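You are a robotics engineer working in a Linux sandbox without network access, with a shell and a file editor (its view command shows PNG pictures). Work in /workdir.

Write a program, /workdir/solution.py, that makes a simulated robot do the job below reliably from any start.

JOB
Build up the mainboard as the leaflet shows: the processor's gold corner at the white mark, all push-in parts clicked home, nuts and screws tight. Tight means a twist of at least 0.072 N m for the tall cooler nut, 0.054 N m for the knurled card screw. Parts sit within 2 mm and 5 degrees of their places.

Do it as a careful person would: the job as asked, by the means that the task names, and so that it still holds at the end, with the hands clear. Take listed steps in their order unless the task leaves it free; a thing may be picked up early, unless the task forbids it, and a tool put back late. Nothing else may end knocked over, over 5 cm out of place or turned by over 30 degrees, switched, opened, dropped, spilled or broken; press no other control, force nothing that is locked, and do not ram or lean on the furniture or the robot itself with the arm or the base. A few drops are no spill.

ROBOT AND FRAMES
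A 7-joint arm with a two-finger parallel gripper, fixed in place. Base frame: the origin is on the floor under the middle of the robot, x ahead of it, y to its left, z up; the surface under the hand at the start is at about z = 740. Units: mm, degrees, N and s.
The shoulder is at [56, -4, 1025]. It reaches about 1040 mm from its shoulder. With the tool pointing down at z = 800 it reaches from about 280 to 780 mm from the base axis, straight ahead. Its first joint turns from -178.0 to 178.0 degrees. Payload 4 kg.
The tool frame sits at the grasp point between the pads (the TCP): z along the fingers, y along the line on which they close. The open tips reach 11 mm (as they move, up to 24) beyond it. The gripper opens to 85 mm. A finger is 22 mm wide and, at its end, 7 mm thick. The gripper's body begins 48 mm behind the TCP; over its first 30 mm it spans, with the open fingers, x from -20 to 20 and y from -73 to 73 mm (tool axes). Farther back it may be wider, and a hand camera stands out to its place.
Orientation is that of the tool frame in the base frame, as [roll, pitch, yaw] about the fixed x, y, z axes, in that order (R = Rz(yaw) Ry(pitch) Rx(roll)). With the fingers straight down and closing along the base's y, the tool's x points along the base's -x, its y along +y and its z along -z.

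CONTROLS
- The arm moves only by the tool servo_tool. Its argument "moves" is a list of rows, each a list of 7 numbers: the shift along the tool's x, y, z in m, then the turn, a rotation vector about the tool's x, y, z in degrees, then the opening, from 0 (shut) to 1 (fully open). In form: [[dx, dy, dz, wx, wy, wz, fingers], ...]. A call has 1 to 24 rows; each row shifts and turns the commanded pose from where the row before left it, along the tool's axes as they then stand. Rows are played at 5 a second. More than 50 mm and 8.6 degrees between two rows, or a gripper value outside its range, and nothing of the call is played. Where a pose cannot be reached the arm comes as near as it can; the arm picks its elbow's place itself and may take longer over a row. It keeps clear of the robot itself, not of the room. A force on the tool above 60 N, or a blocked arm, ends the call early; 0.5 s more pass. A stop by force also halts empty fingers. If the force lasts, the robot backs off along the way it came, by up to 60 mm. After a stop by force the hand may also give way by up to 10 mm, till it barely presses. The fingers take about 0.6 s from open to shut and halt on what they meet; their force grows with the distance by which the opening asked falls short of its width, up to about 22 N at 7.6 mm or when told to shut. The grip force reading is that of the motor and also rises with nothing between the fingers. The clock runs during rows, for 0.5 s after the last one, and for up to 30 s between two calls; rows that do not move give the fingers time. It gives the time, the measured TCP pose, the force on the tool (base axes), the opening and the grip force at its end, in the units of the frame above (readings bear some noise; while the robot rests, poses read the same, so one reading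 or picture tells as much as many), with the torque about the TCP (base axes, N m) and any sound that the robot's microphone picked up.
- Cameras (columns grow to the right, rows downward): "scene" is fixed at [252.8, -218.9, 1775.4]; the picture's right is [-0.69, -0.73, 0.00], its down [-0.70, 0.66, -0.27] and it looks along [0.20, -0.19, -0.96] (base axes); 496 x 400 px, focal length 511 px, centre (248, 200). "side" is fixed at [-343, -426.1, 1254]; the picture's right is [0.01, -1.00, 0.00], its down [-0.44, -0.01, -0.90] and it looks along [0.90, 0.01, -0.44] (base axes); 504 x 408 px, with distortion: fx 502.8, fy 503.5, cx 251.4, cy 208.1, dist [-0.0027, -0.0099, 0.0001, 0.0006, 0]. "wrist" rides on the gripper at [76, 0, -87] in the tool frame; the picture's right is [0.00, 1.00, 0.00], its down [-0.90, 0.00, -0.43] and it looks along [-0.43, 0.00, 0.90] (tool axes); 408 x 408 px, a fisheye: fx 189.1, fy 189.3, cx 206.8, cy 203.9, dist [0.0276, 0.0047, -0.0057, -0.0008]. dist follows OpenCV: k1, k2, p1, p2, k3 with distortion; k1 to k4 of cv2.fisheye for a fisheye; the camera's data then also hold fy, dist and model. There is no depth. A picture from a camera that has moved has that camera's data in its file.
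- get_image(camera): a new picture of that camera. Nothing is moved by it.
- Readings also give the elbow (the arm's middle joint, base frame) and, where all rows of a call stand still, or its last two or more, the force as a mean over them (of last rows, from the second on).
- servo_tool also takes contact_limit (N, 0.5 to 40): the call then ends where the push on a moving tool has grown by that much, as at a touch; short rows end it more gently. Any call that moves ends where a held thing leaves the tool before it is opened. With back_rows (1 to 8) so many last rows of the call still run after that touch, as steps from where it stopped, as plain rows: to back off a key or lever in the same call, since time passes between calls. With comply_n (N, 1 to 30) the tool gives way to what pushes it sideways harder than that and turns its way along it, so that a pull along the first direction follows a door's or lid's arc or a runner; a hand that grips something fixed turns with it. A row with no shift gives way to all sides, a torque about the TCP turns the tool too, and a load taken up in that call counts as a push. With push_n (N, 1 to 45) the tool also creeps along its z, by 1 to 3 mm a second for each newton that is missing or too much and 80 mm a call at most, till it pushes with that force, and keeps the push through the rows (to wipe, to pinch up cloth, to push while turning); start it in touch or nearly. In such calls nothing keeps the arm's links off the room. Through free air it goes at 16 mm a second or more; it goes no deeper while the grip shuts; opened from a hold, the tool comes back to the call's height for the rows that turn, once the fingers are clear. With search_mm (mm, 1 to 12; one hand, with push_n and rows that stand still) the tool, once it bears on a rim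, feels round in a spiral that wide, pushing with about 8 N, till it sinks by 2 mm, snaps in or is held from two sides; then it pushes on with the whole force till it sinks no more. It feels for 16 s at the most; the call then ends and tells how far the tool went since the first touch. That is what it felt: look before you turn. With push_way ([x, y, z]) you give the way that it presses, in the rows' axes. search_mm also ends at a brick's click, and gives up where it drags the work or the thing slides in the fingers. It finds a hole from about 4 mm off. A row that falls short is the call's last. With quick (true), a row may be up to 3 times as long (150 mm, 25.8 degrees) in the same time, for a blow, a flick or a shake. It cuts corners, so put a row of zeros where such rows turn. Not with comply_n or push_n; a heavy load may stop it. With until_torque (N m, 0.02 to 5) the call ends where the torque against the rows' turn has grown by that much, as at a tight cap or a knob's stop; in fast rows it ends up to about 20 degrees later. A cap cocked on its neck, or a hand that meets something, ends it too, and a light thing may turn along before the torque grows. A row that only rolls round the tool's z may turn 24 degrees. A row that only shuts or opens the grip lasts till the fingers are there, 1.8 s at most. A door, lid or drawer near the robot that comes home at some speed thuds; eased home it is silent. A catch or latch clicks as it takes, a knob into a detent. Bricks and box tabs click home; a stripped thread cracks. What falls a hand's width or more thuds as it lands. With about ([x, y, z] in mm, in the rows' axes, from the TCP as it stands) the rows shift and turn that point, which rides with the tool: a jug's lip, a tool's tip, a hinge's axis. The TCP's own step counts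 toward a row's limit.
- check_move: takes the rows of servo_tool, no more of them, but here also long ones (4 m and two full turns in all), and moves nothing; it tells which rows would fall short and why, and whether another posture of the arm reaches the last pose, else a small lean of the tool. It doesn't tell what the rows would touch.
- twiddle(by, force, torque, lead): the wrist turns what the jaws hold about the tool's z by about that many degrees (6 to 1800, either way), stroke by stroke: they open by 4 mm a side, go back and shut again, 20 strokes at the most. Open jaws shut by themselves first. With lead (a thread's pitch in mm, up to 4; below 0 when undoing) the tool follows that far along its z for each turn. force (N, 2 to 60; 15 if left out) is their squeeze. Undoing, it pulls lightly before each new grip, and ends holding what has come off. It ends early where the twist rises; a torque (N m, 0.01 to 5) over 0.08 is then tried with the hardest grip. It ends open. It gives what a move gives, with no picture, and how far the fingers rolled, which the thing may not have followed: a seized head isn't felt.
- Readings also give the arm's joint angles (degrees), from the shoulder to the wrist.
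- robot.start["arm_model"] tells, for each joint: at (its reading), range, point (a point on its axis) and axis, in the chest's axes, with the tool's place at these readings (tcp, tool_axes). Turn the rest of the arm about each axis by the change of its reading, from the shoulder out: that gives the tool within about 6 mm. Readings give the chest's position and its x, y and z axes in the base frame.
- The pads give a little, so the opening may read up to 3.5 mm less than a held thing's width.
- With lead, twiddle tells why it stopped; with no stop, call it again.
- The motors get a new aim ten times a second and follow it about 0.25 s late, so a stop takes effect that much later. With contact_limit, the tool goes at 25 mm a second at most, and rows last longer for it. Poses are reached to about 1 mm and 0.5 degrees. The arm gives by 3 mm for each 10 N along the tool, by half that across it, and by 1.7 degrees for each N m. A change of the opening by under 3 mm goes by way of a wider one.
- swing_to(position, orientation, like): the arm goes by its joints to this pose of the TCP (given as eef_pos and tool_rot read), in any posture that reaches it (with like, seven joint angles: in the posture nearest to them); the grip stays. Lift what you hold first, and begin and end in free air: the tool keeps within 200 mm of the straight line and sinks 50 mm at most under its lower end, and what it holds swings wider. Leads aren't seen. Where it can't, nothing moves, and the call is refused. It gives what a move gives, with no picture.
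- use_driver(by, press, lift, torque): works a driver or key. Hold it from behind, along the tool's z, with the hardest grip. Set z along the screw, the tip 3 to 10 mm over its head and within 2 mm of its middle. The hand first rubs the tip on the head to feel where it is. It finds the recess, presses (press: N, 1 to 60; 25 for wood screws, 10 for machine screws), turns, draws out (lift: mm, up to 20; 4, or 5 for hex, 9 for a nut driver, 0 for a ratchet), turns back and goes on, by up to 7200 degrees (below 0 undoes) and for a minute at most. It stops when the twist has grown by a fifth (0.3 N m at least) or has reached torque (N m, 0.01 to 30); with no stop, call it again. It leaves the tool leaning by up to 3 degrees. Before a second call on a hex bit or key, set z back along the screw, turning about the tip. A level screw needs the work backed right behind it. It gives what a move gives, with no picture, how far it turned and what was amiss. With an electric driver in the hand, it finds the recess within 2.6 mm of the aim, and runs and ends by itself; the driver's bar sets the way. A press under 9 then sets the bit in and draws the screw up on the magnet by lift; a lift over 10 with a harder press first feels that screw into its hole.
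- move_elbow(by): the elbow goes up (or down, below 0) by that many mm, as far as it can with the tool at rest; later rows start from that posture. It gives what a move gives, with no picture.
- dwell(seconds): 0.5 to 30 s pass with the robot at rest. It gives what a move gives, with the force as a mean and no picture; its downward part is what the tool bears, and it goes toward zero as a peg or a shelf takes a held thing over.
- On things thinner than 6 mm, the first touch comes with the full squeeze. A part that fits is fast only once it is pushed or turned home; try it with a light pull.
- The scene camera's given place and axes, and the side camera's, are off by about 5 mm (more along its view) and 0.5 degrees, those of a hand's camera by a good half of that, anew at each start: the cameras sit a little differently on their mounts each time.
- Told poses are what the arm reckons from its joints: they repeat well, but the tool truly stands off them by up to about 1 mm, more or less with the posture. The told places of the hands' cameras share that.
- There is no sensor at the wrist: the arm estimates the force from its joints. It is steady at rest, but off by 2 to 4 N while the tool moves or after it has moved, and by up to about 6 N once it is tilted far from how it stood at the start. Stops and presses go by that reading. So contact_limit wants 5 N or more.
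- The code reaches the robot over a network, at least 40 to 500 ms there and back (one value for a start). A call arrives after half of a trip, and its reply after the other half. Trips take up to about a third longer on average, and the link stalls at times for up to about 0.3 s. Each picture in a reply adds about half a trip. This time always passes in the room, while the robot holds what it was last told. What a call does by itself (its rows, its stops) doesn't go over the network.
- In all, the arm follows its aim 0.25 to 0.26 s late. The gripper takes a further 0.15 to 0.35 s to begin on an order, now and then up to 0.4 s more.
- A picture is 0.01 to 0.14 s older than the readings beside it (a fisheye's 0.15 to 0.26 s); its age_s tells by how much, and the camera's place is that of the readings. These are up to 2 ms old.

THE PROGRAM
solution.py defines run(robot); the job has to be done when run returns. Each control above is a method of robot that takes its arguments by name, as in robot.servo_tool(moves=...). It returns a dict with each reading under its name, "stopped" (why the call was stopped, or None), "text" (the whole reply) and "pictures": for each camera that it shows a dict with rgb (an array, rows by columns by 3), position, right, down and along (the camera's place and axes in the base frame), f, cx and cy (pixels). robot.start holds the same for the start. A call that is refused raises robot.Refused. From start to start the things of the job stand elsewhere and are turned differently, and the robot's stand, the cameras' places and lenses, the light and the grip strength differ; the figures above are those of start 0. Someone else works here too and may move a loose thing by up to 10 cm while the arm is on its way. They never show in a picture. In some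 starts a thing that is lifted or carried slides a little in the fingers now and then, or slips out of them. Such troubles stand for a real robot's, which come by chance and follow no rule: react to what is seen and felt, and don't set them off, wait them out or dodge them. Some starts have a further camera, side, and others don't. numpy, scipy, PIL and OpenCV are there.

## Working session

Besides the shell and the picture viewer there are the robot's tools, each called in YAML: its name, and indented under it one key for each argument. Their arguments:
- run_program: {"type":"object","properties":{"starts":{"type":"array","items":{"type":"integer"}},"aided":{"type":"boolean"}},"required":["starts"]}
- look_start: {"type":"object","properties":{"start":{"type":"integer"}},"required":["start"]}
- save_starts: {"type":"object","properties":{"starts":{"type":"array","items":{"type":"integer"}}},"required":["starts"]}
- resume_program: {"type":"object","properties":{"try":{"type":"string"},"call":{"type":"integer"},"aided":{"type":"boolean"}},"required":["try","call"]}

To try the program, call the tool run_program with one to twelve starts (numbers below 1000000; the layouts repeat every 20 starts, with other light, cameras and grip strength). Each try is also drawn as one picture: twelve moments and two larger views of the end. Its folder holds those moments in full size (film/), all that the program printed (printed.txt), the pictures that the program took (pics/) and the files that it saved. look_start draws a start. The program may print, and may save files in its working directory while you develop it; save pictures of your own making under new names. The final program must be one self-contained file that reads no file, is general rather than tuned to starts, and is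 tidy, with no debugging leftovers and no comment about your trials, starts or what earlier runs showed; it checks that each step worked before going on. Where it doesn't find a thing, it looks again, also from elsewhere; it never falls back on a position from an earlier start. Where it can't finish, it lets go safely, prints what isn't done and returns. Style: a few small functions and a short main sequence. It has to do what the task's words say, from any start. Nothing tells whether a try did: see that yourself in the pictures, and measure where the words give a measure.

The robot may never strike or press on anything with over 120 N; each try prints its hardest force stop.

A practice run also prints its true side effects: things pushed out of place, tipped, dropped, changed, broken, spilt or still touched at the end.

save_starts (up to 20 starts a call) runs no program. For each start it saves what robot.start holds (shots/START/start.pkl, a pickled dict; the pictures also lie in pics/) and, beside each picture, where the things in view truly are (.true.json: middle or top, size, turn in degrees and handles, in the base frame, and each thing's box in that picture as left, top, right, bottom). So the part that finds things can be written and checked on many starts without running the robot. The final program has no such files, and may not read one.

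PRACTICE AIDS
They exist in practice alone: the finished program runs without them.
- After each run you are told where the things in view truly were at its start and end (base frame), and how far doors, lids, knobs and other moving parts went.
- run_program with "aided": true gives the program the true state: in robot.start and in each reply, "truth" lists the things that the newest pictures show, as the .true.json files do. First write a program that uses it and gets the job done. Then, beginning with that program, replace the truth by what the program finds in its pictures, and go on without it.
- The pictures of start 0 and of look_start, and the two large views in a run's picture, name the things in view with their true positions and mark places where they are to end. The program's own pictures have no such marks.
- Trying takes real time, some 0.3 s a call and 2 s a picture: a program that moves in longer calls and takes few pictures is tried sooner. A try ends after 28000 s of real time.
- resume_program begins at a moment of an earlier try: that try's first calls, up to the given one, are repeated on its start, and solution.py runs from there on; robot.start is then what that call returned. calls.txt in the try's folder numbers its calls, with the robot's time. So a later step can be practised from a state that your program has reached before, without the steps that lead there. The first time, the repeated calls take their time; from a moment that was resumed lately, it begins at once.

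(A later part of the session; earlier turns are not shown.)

```bash
cd /workdir; cat src/e_world.py src/f_find.py
```

```text
# ---------------------------------------------------------------- the work place

class World:
    """The arm, and what is known about the things round it."""

    def __init__(self, robot):
        self.arm, self.lens = Arm(robot), Lens(robot.start['pictures']['wrist'])
        self.mount, self.gain, self.level, self.held = np.eye(4), np.ones(3), 740, None
        self.board, self.table, self.leaflet = Thing('board', BOARD), Thing('table', None), Thing('leaflet', LEAFLET)
        self.furniture = {kind.name: Thing(kind.name, kind.shape, None, kind) for kind in FURNITURE}
        self.parts = [Thing(kind.name, kind.shape, None, kind, 'home' if kind.homes[0] and not kind.twist else 'loose')
                      for kind in PARTS for _ in kind.seats]
        self.things = [self.board, self.table, self.leaflet, Thing('floor', FLOOR, np.eye(4)), *self.furniture.values(), *self.parts]

    def others(self, *apart):
        return [thing for thing in self.things if thing.pose is not None and thing not in apart]

    def carried(self, tool):
        """The hand at a tool pose, and what it holds."""
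        load = [self.held[0].at(tool @ self.held[1])] if self.held else []
        return [self.arm.hand().at(tool), *load]

    def room(self, tools):
        """How far the hand and what it holds stay from everything else at these tool poses."""
        obstacles = Obstacles(self.others(self.held and self.held[0]))
        return min(obstacles.room(thing) for tool in tools for thing in self.carried(tool))

    def raised(self, tool, height):
        """The pose lifted till all that the arm carries is that high above the table."""
        lowest = min(carry(thing.pose, thing.shape.hull)[:, 2].min() for thing in self.carried(tool))
        return self.arm.within_reach(pose(max(self.level + height - lowest, 0) * Z) @ tool)

    def travel(self, target):
        """Up, across and down to the target, no higher than it takes to clear everything."""
        arm = self.arm
        for height in range(50, 300, 15):
            start, end = self.raised(arm.aim, height), self.raised(target, height)
            path = between(start, end, 16)
            postures = [arm.posture(tool)[0] for tool in path]
            straight = (all(angles is not None for angles in postures) and abs(np.diff(postures, axis=0)).max() < 20
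                        and abs(postures[0] - arm.reply['joint angles']).max() < 25)
            if not straight:
                first = arm.reply['joint angles'] if postures[0] is None else postures[0]
                path = [arm.tool_at(angles) for angles in np.linspace(first, postures[-1], 16)]
            if self.room(path) > 15:
                break
        if straight:
            arrived = arm.glide(start, end, target)
        else:
            arm.glide(start)
            arm.swing(end)
            arrived = not arm.reply['stopped'] and arm.glide(target)
        if not arrived:
            raise Trouble('the arm did not get where it was sent')

    def snap(self):
        self.arm.settle()
        picture = self.arm.robot.get_image(camera='wrist')['pictures']['wrist']
        return View(picture, self.arm.hand(), self.lens, self.mount, self.gain)

    def look(self, point, yaw, distance, tilt=0):
        """A picture of a point from that far above it, the camera facing `yaw` from the fingers."""
        tool = pointing_down(yaw) @ spin(Y, tilt)
        tool[:3, 3] = point - tool[:3, :3] @ (CAMERA + distance * Z)
        while self.room([self.arm.within_reach(tool)]) < 20:
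            tool[2, 3] += 15
        self.travel(self.arm.within_reach(tool))
        return self.snap()

    def bearing(self, point):
        return np.degrees(np.arctan2(*(point - self.arm.shoulder)[1::-1]))

    def look_closely(self, thing):
        point = thing.centre()
        return [self.look(point, self.bearing(point) + turn, 135 + thing.shape.radius / 2, -20) for turn in (-75, 75)]

    def spots(self, middle, radius, count=30000):
        """Random spots just above the table, round a point."""
        spots = np.c_[rng.uniform(-radius, radius, (count, 2)) + middle[:2], self.level + rng.uniform(5, 35, count)]
        return spots[norm(spots[:, :2] - middle[:2], axis=1) < radius]


def guess_gain(rgb):
    """A first white balance, from all that has the hue of the table."""
    rgb = rgb.reshape(-1, 3).astype(float)
    wood = (rgb[:, 0] > 100) & (rgb[:, 0] > 1.1 * rgb[:, 1]) & (rgb[:, 0] > 1.45 * rgb[:, 2])
    return PAINTS['wood'][1] / np.median(rgb[wood], axis=0) * 1.1 if wood.sum() > 500 else np.ones(3)


def find_board(world):
    """Looks for the board where the first picture suggests it, and then all round the robot."""
    arm, board = world.arm, world.board
    picture = arm.reply['pictures']['wrist']
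    world.gain = guess_gain(picture['rgb'])
    view = View(picture, arm.hand(), world.lens, world.mount, world.gain)
    spots = world.spots(arm.shoulder, 900)
    hint = np.median(Finder(BOARD, [view], []).guesses(spots, [np.eye(4)])[:, :3, 3], axis=0)
    for yaw in world.bearing(hint) + np.array([0, -45, 45, -90, 90]):
        view = world.look(carry(spin(Z, yaw), (540, 0, world.level)) + arm.shoulder * (X + Y), yaw, 420)
        world.gain = guess_gain(view.rgb)
        view.correct(world.mount, world.gain)
        finder = Finder(BOARD, [view], [])
        board.pose = finder.climb(finder.guesses(spots, [pose(world.level * Z)]), (30, 30, 0, 0, 0, 15))[0]
        if fit(board, [view], [], (10, 10, 5, 0.5, 0.5, 3)) > 0.22 and finder.rate(board.pose[None])[1][0] > 5000:
            return view
    raise Trouble('the board was not found')


def survey(world):
    """Pictures of the whole work place, and of the board from all sides."""
    def look(x, y, turn, distance, tilt=0):
        return world.look(carry(world.board.pose, (x, y, 0)), yaw_of(world.board.pose) + 90 + turn, distance, tilt)
    views = [look(0, -10, -90, 230, -20), look(0, -10, 90, 230, -20)]
    views += [look(x, -130, 0, 280) for x in (310, 110, -110, -310)]
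    return views + [look(x, 120, 0, 280, 10) for x in (-310, -110, 110, 310)]


def calibrate(world, views):
    """Finds the camera's true place on the hand and the board's pose, from the board's edges and the finger pads."""
    board, drift = world.board, np.zeros(12)
    board.pose = pose((*board.pose[:2, 3], world.level), Z * yaw_of(board.pose))
    stiffness = np.diag(1 / np.square([4, 4, 4, 0.5, 0.5, 0.5, 10, 10, 1, 0.01, 0.01, 3]))
    for n, reach in enumerate((8, 5, 2.5, 1.5, 1.5)):
        edges, slopes, centre = [], [], board.centre()
        for view in views:
            found = [find_edges(view, board, [view.hand], reach), find_edges(view, Thing('pads', PADS, view.hand.pose), [], reach)]
            for seen, on_board in zip(found[:1 + (n > 2)], (1, 0)):
                edges.append(seen)
                slopes.append(np.c_[-seen.slopes(view.eye) @ np.kron(np.eye(2), view.pose[:3, :3]), on_board * seen.slopes(centre)])
        change = solve(edges, slopes, stiffness, drift, reach)[0]
        drift += change
        world.mount = world.mount @ pose(change[:3], change[3:6])
        board.pose = pose(centre + change[6:9], change[9:]) @ pose(-centre) @ board.pose
        for view in views:
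            view.correct(world.mount, world.gain)
    world.level = board.pose[2, 3]


def measure_table(world, views):
    """The table reaches as far as wood is seen; the leaflet stands where the wood ends behind the board."""
    steps = np.arange(-600, 600, 4)
    grid = np.dstack([*np.meshgrid(steps, steps), np.zeros((len(steps),) * 2)])
    votes = []
    for view in views:
        where = view.lens.index(view.project(carry(world.board.pose, grid)))
        shown = view.render([world.board])[0][where] > 5000
        votes.append(shown * np.sign(paint_odds()[view.code[where], list(PAINTS).index('wood')] - 1))
    wood = np.sign(np.sum(votes, axis=0))
    xs, ys = (steps[count > 0.4 * count.max()] for count in ((wood > 0).sum(0), (wood > 0).sum(1)))
    world.table.shape, world.table.pose = Shape(box('wood', xs[0], xs[-1], ys[0], 600, -25, 0), step=20), world.board.pose
    fit(world.table, views, world.others(world.table), (10, 10, 0.1, 0.01, 0.01, 0.3), (8, 4, 2))
    lines = []
    for yaw in np.arange(-40, 41, 1.5):
        along, behind = np.moveaxis(carry(spin(Z, -yaw), grid[90:211, 90:211])[..., :2], 2, 0)
        stencil = (abs(along) < 210) * (abs(behind) < 25) * -np.sign(behind)
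        match = cv2.filter2D(wood, -1, stencil) * (grid[..., 1] > 160)
        lines.append((match.max(), yaw, match.argmax()))
    _, yaw, place = max(lines)
    world.leaflet.pose = world.board.pose @ pose(grid.reshape(-1, 3)[place], yaw * Z) @ spin(X, -28.4)
    fit(world.leaflet, views, world.others(world.leaflet), (20, 10, 0.1, 0.05, 0.05, 3), (12, 6, 3))


# ---------------------------------------------------------------- finding the things

SEARCH_ORDER = [('graphics card',), ('network card',), ('processor sink',), ('fan',), ('regulator sink',), ('chipset sink',),
                ('memory card',), ('processor',), ('nut', 'screw', 'beeper', 'coin cell')]


def resting(shape, turn, level):
    """The shape turned that way, with its lowest point at that level."""
    return pose((level - carry(pose(turn=turn), shape.hull)[:, 2].min()) * Z, turn)


def homes(world, kind):
    name, places = kind.homes
    return [world.furniture[name].pose @ pose(place) for place in places]


def refit(thing, views, others, reaches=(5, 2.5, 1.5)):
    """Fits a thing that rests on something; a flat one stays flat."""
    if thing.state == 'home':
        return fit(thing, views, others, (0.3, 0.3, 0.1, 0.05, 0.05, 0.3), reaches[-2:])
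    tilt = 4 if 'card' in thing.name or abs(thing.pose[2, 2]) < 0.999 else 0.3
    rise = 0.2 if not thing.kind.seats else 3 if len(views) > 1 else 0.6
    return fit(thing, views, others, (3, 3, rise, tilt, tilt, 4), reaches)


def candidates(world, kind, finder, fallen):
    """The few poses of a thing that suit the colours best."""
    shape, table = kind.shape, world.table
    spots = carry(table.pose, rng.uniform((*table.shape.low[0, :2], 2), (480, 330, 45), (60000, 3)))
    stride, tilt = 2 + shape.radius / 6, 20 * ('card' in kind.name or fallen)
    rise = 30 if tilt else 12 * bool(kind.seats)
    freedom = np.array([stride, stride, rise / 4, tilt, tilt, np.degrees(stride / shape.radius)])
    guesses = finder.guesses(spots, [resting(shape, turn, world.level) for turn in kind.stances], rise)
    if shape.rod.all():
        return list(finder.climb(guesses, freedom, keep=12))
    poses, middle = list(finder.climb(guesses, freedom)), pose(shape.middle[0])
    poses += [best @ middle @ turn @ inv(middle) for best in poses[:2] for turn in CUBE_TURNS if tilt or turn[2, 2] > 0.9]
    return list(finder.climb(np.array(poses), freedom / 3, 5))


def rated_poses(world, things, views, others):
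    """Poses for things of one kind, each with a mark for how well it suits colours and edges and could rest there."""
    finder, obstacles, rated = Finder(things[0].shape, views, others), Obstacles(others), []
    kind, known = things[0].kind, [thing.pose for thing in things if thing.pose is not None]
    at_home = [home for home in homes(world, kind) if all(norm((home - other.pose)[:3, 3]) > 5 for other in others)]
    for frame in at_home + known + candidates(world, kind, finder, any(thing.state == 'lost' for thing in things)):
        tried = things[0].at(frame)
        agreement = refit(tried, sorted(views, key=lambda view: norm(view.eye - tried.centre()))[:4], others, (3, 1.5))
        gain, cover = finder.rate(tried.pose[None])
        odds = 1 / (1 + (obstacles.room(tried, enough=0) / 4) ** 2) * (1 - 0.2 * (tried.pose[2, 2] < 0.9))
        if any(norm((tried.pose - home)[:3, 2:]) < 2 for home in at_home):
            odds = 1.5
        rated.append((agreement ** 2 * odds * max(gain[0] + 0.5 * cover[0], 0.01 * cover[0]), tried))
    return rated


def search(world, things, views):
    """Shares the best poses out among things that look alike, no two at one place."""
    others, rated = world.others(*things), []
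    for name in dict.fromkeys(thing.name for thing in things):
        rated += rated_poses(world, [thing for thing in things if thing.name == name], views, others)
    rated.sort(key=lambda entry: -entry[0])
    marks, poses = np.full((len(things), len(rated)), -1e3), {}
    for mark, tried in reversed(rated):
        place = next(n for n, (_, best) in enumerate(rated) if norm(best.centre() - tried.centre()) < 11)
        for n in np.flatnonzero([thing.kind is tried.kind for thing in things]):
            marks[n, place], poses[n, place] = np.sqrt(mark), tried.pose
    for n, place in zip(*linear_sum_assignment(marks, maximize=True)):
        things[n].pose = poses.get((n, place))


def seen_closely(thing, views):
    centre = thing.centre()
    return sum(norm(view.eye - centre) < 170 + thing.shape.radius and view.render([])[0][view.lens.index(view.project(centre))] > 0
               for view in views) > 1


def send_home(world):
    for kind in PARTS:
        for part, home in zip([part for part in world.parts if part.kind is kind], homes(world, kind)):
            if part.state == 'home':
                part.pose = home


def take_stock(world, views, wanted=SEARCH_ORDER):
    """Finds the wanted parts that are not yet on the board, and looks closely at what is small or may lie askew."""
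    for thing in world.furniture.values():
        search(world, [thing], views)
        if (thing.pose[:3, 0] @ world.board.pose[:3, 0]) < 0 and thing.kind.repeat == 180:
            thing.pose = thing.pose @ spin(Z, 180)
    send_home(world)
    groups = [[part for part in world.parts if part.name in names and part.state in ('loose', 'lost')] for names in wanted]
    for group in filter(None, groups):
        search(world, group, views)
    for group in groups:
        for _ in range(4):
            doubtful = [part for part in group if part.pose is not None and not seen_closely(part, views)
                        and (part.state == 'lost' or not re.search('sink|fan', part.name))]
            if not doubtful:
                break
            for part in doubtful:
                views = views + ([] if seen_closely(part, views) else world.look_closely(part))
            search(world, group, views)


def look_round(world):
    """Finds the board, the table and all things on it."""
    views = [find_board(world), *survey(world)]
    calibrate(world, views[1:])
    measure_table(world, views)
    world.gain = white_balance(views, [world.board, world.table])
    for view in views:
        view.correct(world.mount, world.gain)
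    take_stock(world, views)


def find_again(world, part):
    """Looks for a part round where it last was, and over the whole work place."""
    point, views = np.append(part.centre()[:2], world.level + 10), []
    part.state, world.arm.opening = 'lost', OPEN
    for turn in (-90, 0, 90):
        views.append(world.look(point, world.bearing(point) + turn, 220, -20))
    take_stock(world, views + survey(world), [names for names in SEARCH_ORDER if part.name in names])
    part.state = 'loose'


def fins_lie_across(sink, view):
    steps = np.linspace(-14, 14, 57)
    top = carry(sink.pose, np.dstack([*np.meshgrid(steps, steps), np.full((57, 57), sink.shape.high[0, 2])]))
    grey = sample(view.image, view.project(top)).sum(2)
    return np.diff(grey.mean(1)).std() > np.diff(grey.mean(0)).std()


def confirm(world, part, views):
    """Fits the part where it is thought to be, also as to which way round it lies; tells whether it is there."""
    if part.state == 'home':
        holder = world.furniture[part.kind.homes[0]]
        refit(holder, views, world.others(holder))
        send_home(world)
    others, before = world.others(part), part.pose
    agreement = refit(part, views, others, (8, 4, 2, 1.5))
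    gain, cover = Finder(part.shape, views, others).rate(part.pose[None])
    if agreement < 0.2 or gain[0] < -1.2 * cover[0]:
        part.pose = before
        return False
    if part.name == 'chipset sink' and fins_lie_across(part, views[0]):
        part.pose = part.pose @ spin(Z, 90)
    return True
```

```bash
cd /workdir; cat src/g_plan.py src/h_act.py
```

```text
# ---------------------------------------------------------------- choosing grasps

@dataclass
class Access:
    """How the hand gets at a part that rests at `frame`.

    It comes along `way`, opened to `opening`, and leaves with the part through the tool poses `out` and then upward."""
    frame: np.ndarray
    grasp: Grasp
    tool: np.ndarray
    opening: float
    way: np.ndarray
    cost: float
    blockers: list
    seat: bool
    out: tuple = ()


class Planner:
    """Finds grasps that suit both where a part is and where it is to go."""

    def __init__(self, world, part, fixed=()):
        self.world, self.part = world, part
        self.obstacles = Obstacles(world.others(part))
        self.movable = np.array([thing.state not in ('', 'seated') and thing not in fixed for thing in self.obstacles.owner])
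        touching = self.obstacles.gaps(part, enough=2)
        self.leeway = np.where(touching > -3, touching - 1, -np.inf)

    def rising(self, thing):
        return self.obstacles.gaps(thing, 150 * Z, 6)

    def access(self, frame, grasp, budget=np.inf, seat=False, trapped=False):
        """The best access with this grasp, if there is one that costs less than the budget."""
        arm, part, best = self.world.arm, self.part.at(frame), None
        tool, strain = arm.eased(frame @ grasp.tool, 0 if seat else 7)
        closed = Thing('hand', hand(round(grasp.width)), tool)
        if strain >= budget or self.obstacles.gaps(closed, enough=1)[~self.movable].min() < -0.3:
            return None
        hit = self.rising(part) < (np.minimum(self.leeway, 0) - 0.5 if frame is self.part.pose else 0.5)
        leaving = self.obstacles.gaps(closed, enough=6) if trapped else self.rising(closed)
        length = 35 if arm.posture(pose(35 * Z) @ tool)[1] < 3 else 20
        ways = [tool[:3, 2] * length] + [-length * Z] * int(-0.999 < tool[2, 2] < -0.5)
        for way, play in itertools.product(ways, (6, 3)):
            opened = Thing('hand', hand(round(min(grasp.width + 2 * play, OPEN))), tool)
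            ends = sum(arm.posture(pose(shift) @ tool)[1] for shift in (-way, 20 * Z))
            cost = strain + ends / 6 + (play < 6) + (way is not ways[0]) * 0.3
            if cost >= budget or Obstacles([part]).room(opened, -way, 2) < 1:
                continue
            gaps = np.min([leaving, self.obstacles.gaps(opened, -way, 6), self.rising(opened.at(pose(-way) @ tool))], axis=0)
            blocked = self.movable & (hit | (gaps < 1))
            blockers, room = list(dict.fromkeys(self.obstacles.owner[blocked])), gaps[~blocked].min()
            cost += 2 / (max(room, 0) + 0.5) + 12 * len(blockers)
            if room > -0.3 and cost < budget:
                best, budget = Access(frame, grasp, tool, grasp.width + 2 * play, way, cost, blockers, seat), cost
        return best

    def best(self, pairs, budget=np.inf, seat=False):
        """Of pairs of a pose and (cost, grasp), the cheapest access and its whole cost."""
        found = None
        for frame, (cost, grasp) in pairs:
            access = cost < budget and self.access(frame, grasp, budget - cost, seat)
            if access:
                found, budget = access, cost + access.cost
        return found, budget

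    def escape(self, pick):
        """Grows a random tree of moves till one lets the part rise; gives the tool poses that lead there."""
        closed = Thing('hand', hand(round(pick.grasp.width)), pick.tool)
        limits = [(self.part, self.leeway), (closed, self.obstacles.gaps(closed, enough=2) - 0.5)]

        def free(frame, way):
            change = frame @ inv(pick.frame)
            return self.world.arm.posture(change @ pick.tool)[1] < 4 and all(
                (self.obstacles.gaps(thing.at(change @ thing.pose), way, 2) >= limit).all() for thing, limit in limits)

        marks, middle = self.part.shape.marks, pose(self.part.shape.centre)
        paths, places = [[pick.frame]], [carry(pick.frame, marks)]
        for _ in range(900):
            aim = nudged(pick.frame @ middle, rng.normal((0, 0, 20), (40, 40, 20)), rng.normal(0, 15, 3)) @ inv(middle)
            distances = norm(np.array(places) - carry(aim, marks), axis=2).max(1)
            path = paths[distances.argmin()]
            steps = between(path[-1], aim, int(distances.min() / 2) + 2)[1:16]
            steps = list(itertools.takewhile(lambda frame: free(frame, 0 * Z), steps))
            if steps:
                paths.append(path + steps[-1:])
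                places.append(carry(steps[-1], marks))
                if free(steps[-1], 150 * Z):
                    return [frame @ inv(pick.frame) @ pick.tool for frame in paths[-1][1:]]
        return None

    def picks(self):
        """The accesses to the part where it lies, the best first."""
        part, picks, budget = self.part, [], np.inf
        trapped = (self.rising(part) < np.minimum(self.leeway, 0) - 0.5)[~self.movable].any()
        for grasp in sorted(part.kind.grasps, key=lambda grasp: grasp.cost):
            pick = grasp.cost < budget and self.access(part.pose, grasp, budget - grasp.cost, trapped=trapped)
            if pick:
                picks.append(pick)
                budget = min(budget, grasp.cost + pick.cost + 6)
        picks.sort(key=lambda pick: pick.grasp.cost + pick.cost)
        if not trapped:
            return picks
        for pick in picks[:8]:
            pick.out = self.escape(pick)
            if pick.out:
                return [pick]
        return []

    def rests(self, count):
        """Places to put the part down: on the table, with an edge over the table's rim, or in the tray's wide holes."""
        world, kind, shape = self.world, self.part.kind, self.part.shape
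        left, front = world.table.shape.low[0, :2]
        if kind.name == 'screw':
            yield from (world.furniture['tray'].pose @ pose((x, y, 10), turn * Z)
                        for x, y, _ in PART['nut'].homes[1] for turn in range(0, 360, 20))
        for _ in range(count):
            turn = kind.stances[rng.integers(len(kind.stances) - ('card' in kind.name))]
            drop = 4.5 * (kind.name == 'screw' and self.part.pose[2, 2] < -0.7)
            frame, place = resting(shape, turn, drop), rng.uniform((left, front), (500, 200))
            if shape.half[0].min() < 1 and rng.random() < 0.8:
                frame = spin(Z, 90 * rng.integers(4) - yaw_of(frame)) @ frame
                frame[:2, 3] = place[0], front - min(15, 0.45 * shape.radius) - carry(frame, shape.corners[0])[:, 1].min()
            else:
                frame = spin(Z, rng.uniform(0, 360)) @ frame
                frame[:2, 3] += np.maximum(place, np.add((left, front), 30 + shape.radius)) - carry(frame, shape.centre)[:2]
            spots = carry(frame, shape.hull)
            if spots[:, 0].min() > left + 5 and abs(spots[:, 0]).min() > 160:
                yield world.table.pose @ frame

    def best_rest(self, firsts, lasts):
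        """A rest that one of the first grasps reaches and, if possible, one of the last grasps can fetch the part from."""
        part, found, budget = self.part, None, np.inf
        above = Obstacles([thing for thing in self.world.others(part) if thing is not self.world.table])
        for rest in self.rests(1500):
            room = above.room(part.at(rest), enough=50) if rest[2, 3] < self.world.level + 8 or not part.kind.twist else 50
            cost = norm(carry(rest, part.shape.centre) - part.centre()) / 150 + (50 - room) / 20
            if room > 8 and cost < budget:
                onward, more = self.best(((rest, last) for last in lasts), min(budget - cost, 10))
                cost += more if onward else 30 - 8 * rest[2, 2]
                put, more = self.best(((rest, first) for first in firsts), min(budget - cost, firsts[0][0] + 11))
                if put and not put.blockers:
                    found, budget = put, cost + more
        return found

    def destination(self, firsts, seat):
        """An access with one of the first grasps to where the part goes next: the seat if possible, or else a rest."""
        kind, steep = self.part.kind, -0.998 if self.part.kind.twist else -0.6
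        goals = [seat @ spin(Z, turn) for turn in np.arange(0, 360, kind.repeat) if seat is not None]
        put = self.best(((goal, first) for first in firsts if first[1].tool[2, 2] < steep for goal in goals), seat=True)[0]
        if not put:
            lasts = sorted(((grasp.cost, grasp) for grasp in kind.grasps if grasp.tool[2, 2] < steep), key=lambda last: last[0])
            lasts = [last for last in lasts[:50] if not goals or any(self.access(goal, last[1], 20, True) for goal in goals)]
            put = self.best_rest(firsts[:30], lasts)
        if not put:
            raise Trouble(f'there is no place to put the {kind.name} down')
        return put

    def plan(self, seat):
        """An access where the part is, and one with the same grasp where it goes next."""
        picks = {pick.grasp: pick for pick in self.picks()}
        if not picks:
            raise Trouble(f'there is no way to grasp the {self.part.name}')
        put = self.destination([(grasp.cost + pick.cost, grasp) for grasp, pick in picks.items()], seat)
        return picks[put.grasp], put


# ---------------------------------------------------------------- moving the parts

def gap_between(shape, first, second):
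    return norm(carry(first, shape.marks) - carry(second, shape.marks), axis=1).max()


def bed_down(world, part):
    """Sets a part that lies on the table exactly onto it, and a lying rod's x axis level."""
    frame = part.pose
    if part.shape.rod.all() and abs(frame[2, 2]) < 0.9:
        frame = frame @ spin(Z, np.degrees(np.arctan2(-frame[2, 0], frame[2, 1])))
    height = carry(frame, part.shape.hull)[:, 2].min() - world.level
    part.pose = pose(-height * Z * (height < 1.2)) @ frame


def pick_up(world, part, pick, wary):
    """Grasps and lifts the part; declines if a last look shows that it lies otherwise than planned."""
    arm = world.arm
    arm.opening = pick.opening
    world.travel(arm.within_reach(pose(30 * Z - pick.way) @ pick.tool))
    if not confirm(world, part, [world.snap()]) and wary:
        raise Trouble(f'the {part.name} is not where it was')
    if gap_between(part.shape, part.pose, pick.frame) > 3:
        return False
    change = part.pose @ inv(pick.frame)
    arm.glide(pose(-pick.way) @ change @ pick.tool)
    arm.correct()
    arrived = arm.glide(change @ pick.tool, contact_limit=9)
    if arrived:
        arm.correct()
        arm.grip(0)
    if not arrived or abs(arm.width - pick.grasp.width) > 3 or arm.width < EMPTY:
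        let_go(world, pick)
        raise Trouble(f'the hand missed the {part.name}')
    off = inv(arm.tcp) @ part.pose @ pick.grasp.tool
    world.held, part.state = (part, pose(off[:3, 3] * (X + Z), turn_of(off) * Y) @ inv(pick.grasp.tool)), 'loose'
    for tool in pick.out:
        arm.glide(change @ tool, contact_limit=20)
    arm.glide(pose(20 * Z) @ arm.aim, contact_limit=20)
    return True


def let_go(world, access):
    arm = world.arm
    arm.grip(access.opening)
    world.held = None
    arm.glide(pose(-access.way) @ arm.aim)


def look_at_held(world, view):
    """Measures how the part sits in the fingers; tells how far it has slid there."""
    (part, in_hand), tcp = world.held, world.arm.tcp
    if world.arm.width < EMPTY:
        raise Trouble(f'the {part.name} is no longer in the hand')
    for slack in ((0.6, 0.3, 0.45, 0.5, 1.5, 0.5), (1.5, 0.3, 4, 0.5, 8, 0.5)):
        part.pose = tcp @ in_hand
        agreement = fit(part, [view], world.others(part), slack, (8, 4, 2, 1.5), tcp[:3, :3])
        slide = gap_between(part.shape, part.pose, tcp @ in_hand)
        if slide < 2 and agreement > 0.2:
            break
    if agreement < 0.2:
        return 0
    world.held = part, inv(tcp) @ part.pose
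    return slide


def bring_over(world, put, seat):
    """Carries the part to just over where it goes, choosing anew if it has slid; gives the access as it is now seen."""
    arm, part = world.arm, world.held[0]
    for _ in range(4):
        height = part.kind.depth if put.seat else 4
        world.travel(arm.within_reach(pose((height + 20) * Z) @ put.frame @ inv(world.held[1])))
        view = world.snap()
        if look_at_held(world, view) < 2.5:
            break
        put = Planner(world, part, world.parts).destination([(0, Grasp(inv(world.held[1]), arm.width, 0))], seat)
    anchor = world.board if put.seat else world.furniture['tray']
    seen = anchor.at(anchor.pose)
    if norm(anchor.centre() - part.centre()) < anchor.shape.radius:
        fit(seen, [view], world.others(anchor), (1, 1, 0.3, 0.05, 0.05, 0.3), (2.5, 1.5))
    put.tool = seen.pose @ inv(anchor.pose) @ put.frame @ inv(world.held[1])
    arm.glide(pose((height + 3) * Z) @ put.tool, contact_limit=8)
    arm.correct()
    return put


def set_down(world, part, put):
    arm = world.arm
    arm.glide(pose(0.3 * Z) @ put.tool, contact_limit=6)
    part.pose = arm.tcp @ world.held[1]
    let_go(world, put)
    if not confirm(world, part, world.look_closely(part)):
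        raise Trouble(f'the {part.name} did not stay where it was put')


def press(world, part):
    """Presses a part home with the tips of the shut fingers."""
    arm, top = world.arm, (part.kind.middle, 0, part.shape.high[:2, 2].max())
    touches = [(part.pose, (grasp.cost, grasp)) for grasp in pinches(top, 0, (-3,), (90,), shifts=(0,))]
    touch = Planner(world, part, world.parts).best(touches, seat=True)[0]
    if touch:
        arm.opening = 0
        world.travel(pose(10 * Z) @ touch.tool)
        arm.correct()
        arm.glide(pose(-6 * Z) @ touch.tool, contact_limit=6)
        for force in (15, 28, 42):
            if not arm.latched:
                arm.push(force)
        arm.glide(pose(20 * Z) @ arm.aim)


def tighten(world, part):
    arm = world.arm
    for _ in range(8):
        arm.read(arm.robot.twiddle(by=720, force=15, torque=1.5 * part.kind.twist, lead=0.7))
        arm.aim = arm.tcp
        if arm.reply['stopped'] or arm.reply['fingers rolled'] < 700:
            return True
    return False


def sits(world, part):
    """Whether close pictures show the part in its seat."""
    views, seen, board = world.look_closely(part), part.at(part.pose), world.board.at(world.board.pose)
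    fit(board, views, world.others(world.board), (1, 1, 1, 0.1, 0.1, 0.2), (2.5, 1.5))
    agreement = fit(seen, views, world.others(part), (3, 3, 3, 3, 3, 4))
    off = inv(part.pose) @ world.board.pose @ inv(board.pose) @ seen.pose
    return agreement > 0.25 and norm(off[:3, 3]) < 1.8 and norm(turn_of(off)) < 2.5


def install(world, part, put, seat):
    """Feels the part into its seat, makes it fast and checks that it is."""
    arm, kind = world.arm, part.kind
    arm.latched, idle = False, arm.force
    arm.glide(pose(-6 * Z) @ put.tool, contact_limit=6)
    if not arm.latched:
        arm.push(kind.click or 8, search_mm=4)
    arm.ease(idle)
    part.pose = seat
    tight = kind.twist and tighten(world, part)
    let_go(world, put)
    if kind.click and not arm.latched:
        press(world, part)
    if not (arm.latched if kind.click else tight if kind.twist else sits(world, part)):
        raise Trouble(f'the {part.name} did not go home')
    part.state = 'seated'


def free_hand(world):
    """Lowers whatever the hand still holds till it touches, opens and rises."""
    arm = world.arm
    arm.settle()
    if world.held:
        part, in_hand = world.held
        if arm.width > EMPTY:
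            arm.glide(pose((world.level - carry(arm.tcp @ in_hand, part.shape.hull)[:, 2].min()) * Z) @ arm.aim, contact_limit=6)
        part.pose, world.held = arm.tcp @ in_hand, None
        arm.grip(arm.width + 12)
    arm.glide(world.raised(arm.aim, 100))


def move(world, part, seat, chain=()):
    """Moves the part into its seat, by way of rests where needed; with no seat, just out of the way."""
    mishaps, wary = 0, True
    for _ in range(16):
        try:
            bed_down(world, part)
            pick, put = Planner(world, part, chain).plan(seat)
            if pick.blockers or put.blockers:
                move(world, (pick.blockers + put.blockers)[0], None, (*chain, part))
            elif pick_up(world, part, pick, wary):
                put, wary = bring_over(world, put, seat), True
                if put.seat:
                    return install(world, part, put, seat)
                set_down(world, part, put)
                if seat is None:
                    return
        except Trouble as trouble:
            mishaps, wary = mishaps + 1, False
            if mishaps > 4:
                raise
            print(f'{trouble}; looking again')
            free_hand(world)
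            find_again(world, part)
    raise Trouble(f'the {part.name} could not be brought to its place')


def run(robot):
    world = World(robot)
    try:
        look_round(world)
        for part, (x, y, z, yaw) in zip(world.parts, [seat for kind in PARTS for seat in kind.seats]):
            move(world, part, world.board.pose @ pose((x, y, z), yaw * Z))
    except (Trouble, robot.Refused) as trouble:
        print(f'Stopped: {trouble}. Not done:', ', '.join(part.name for part in world.parts if part.state != 'seated'))
    free_hand(world)
```

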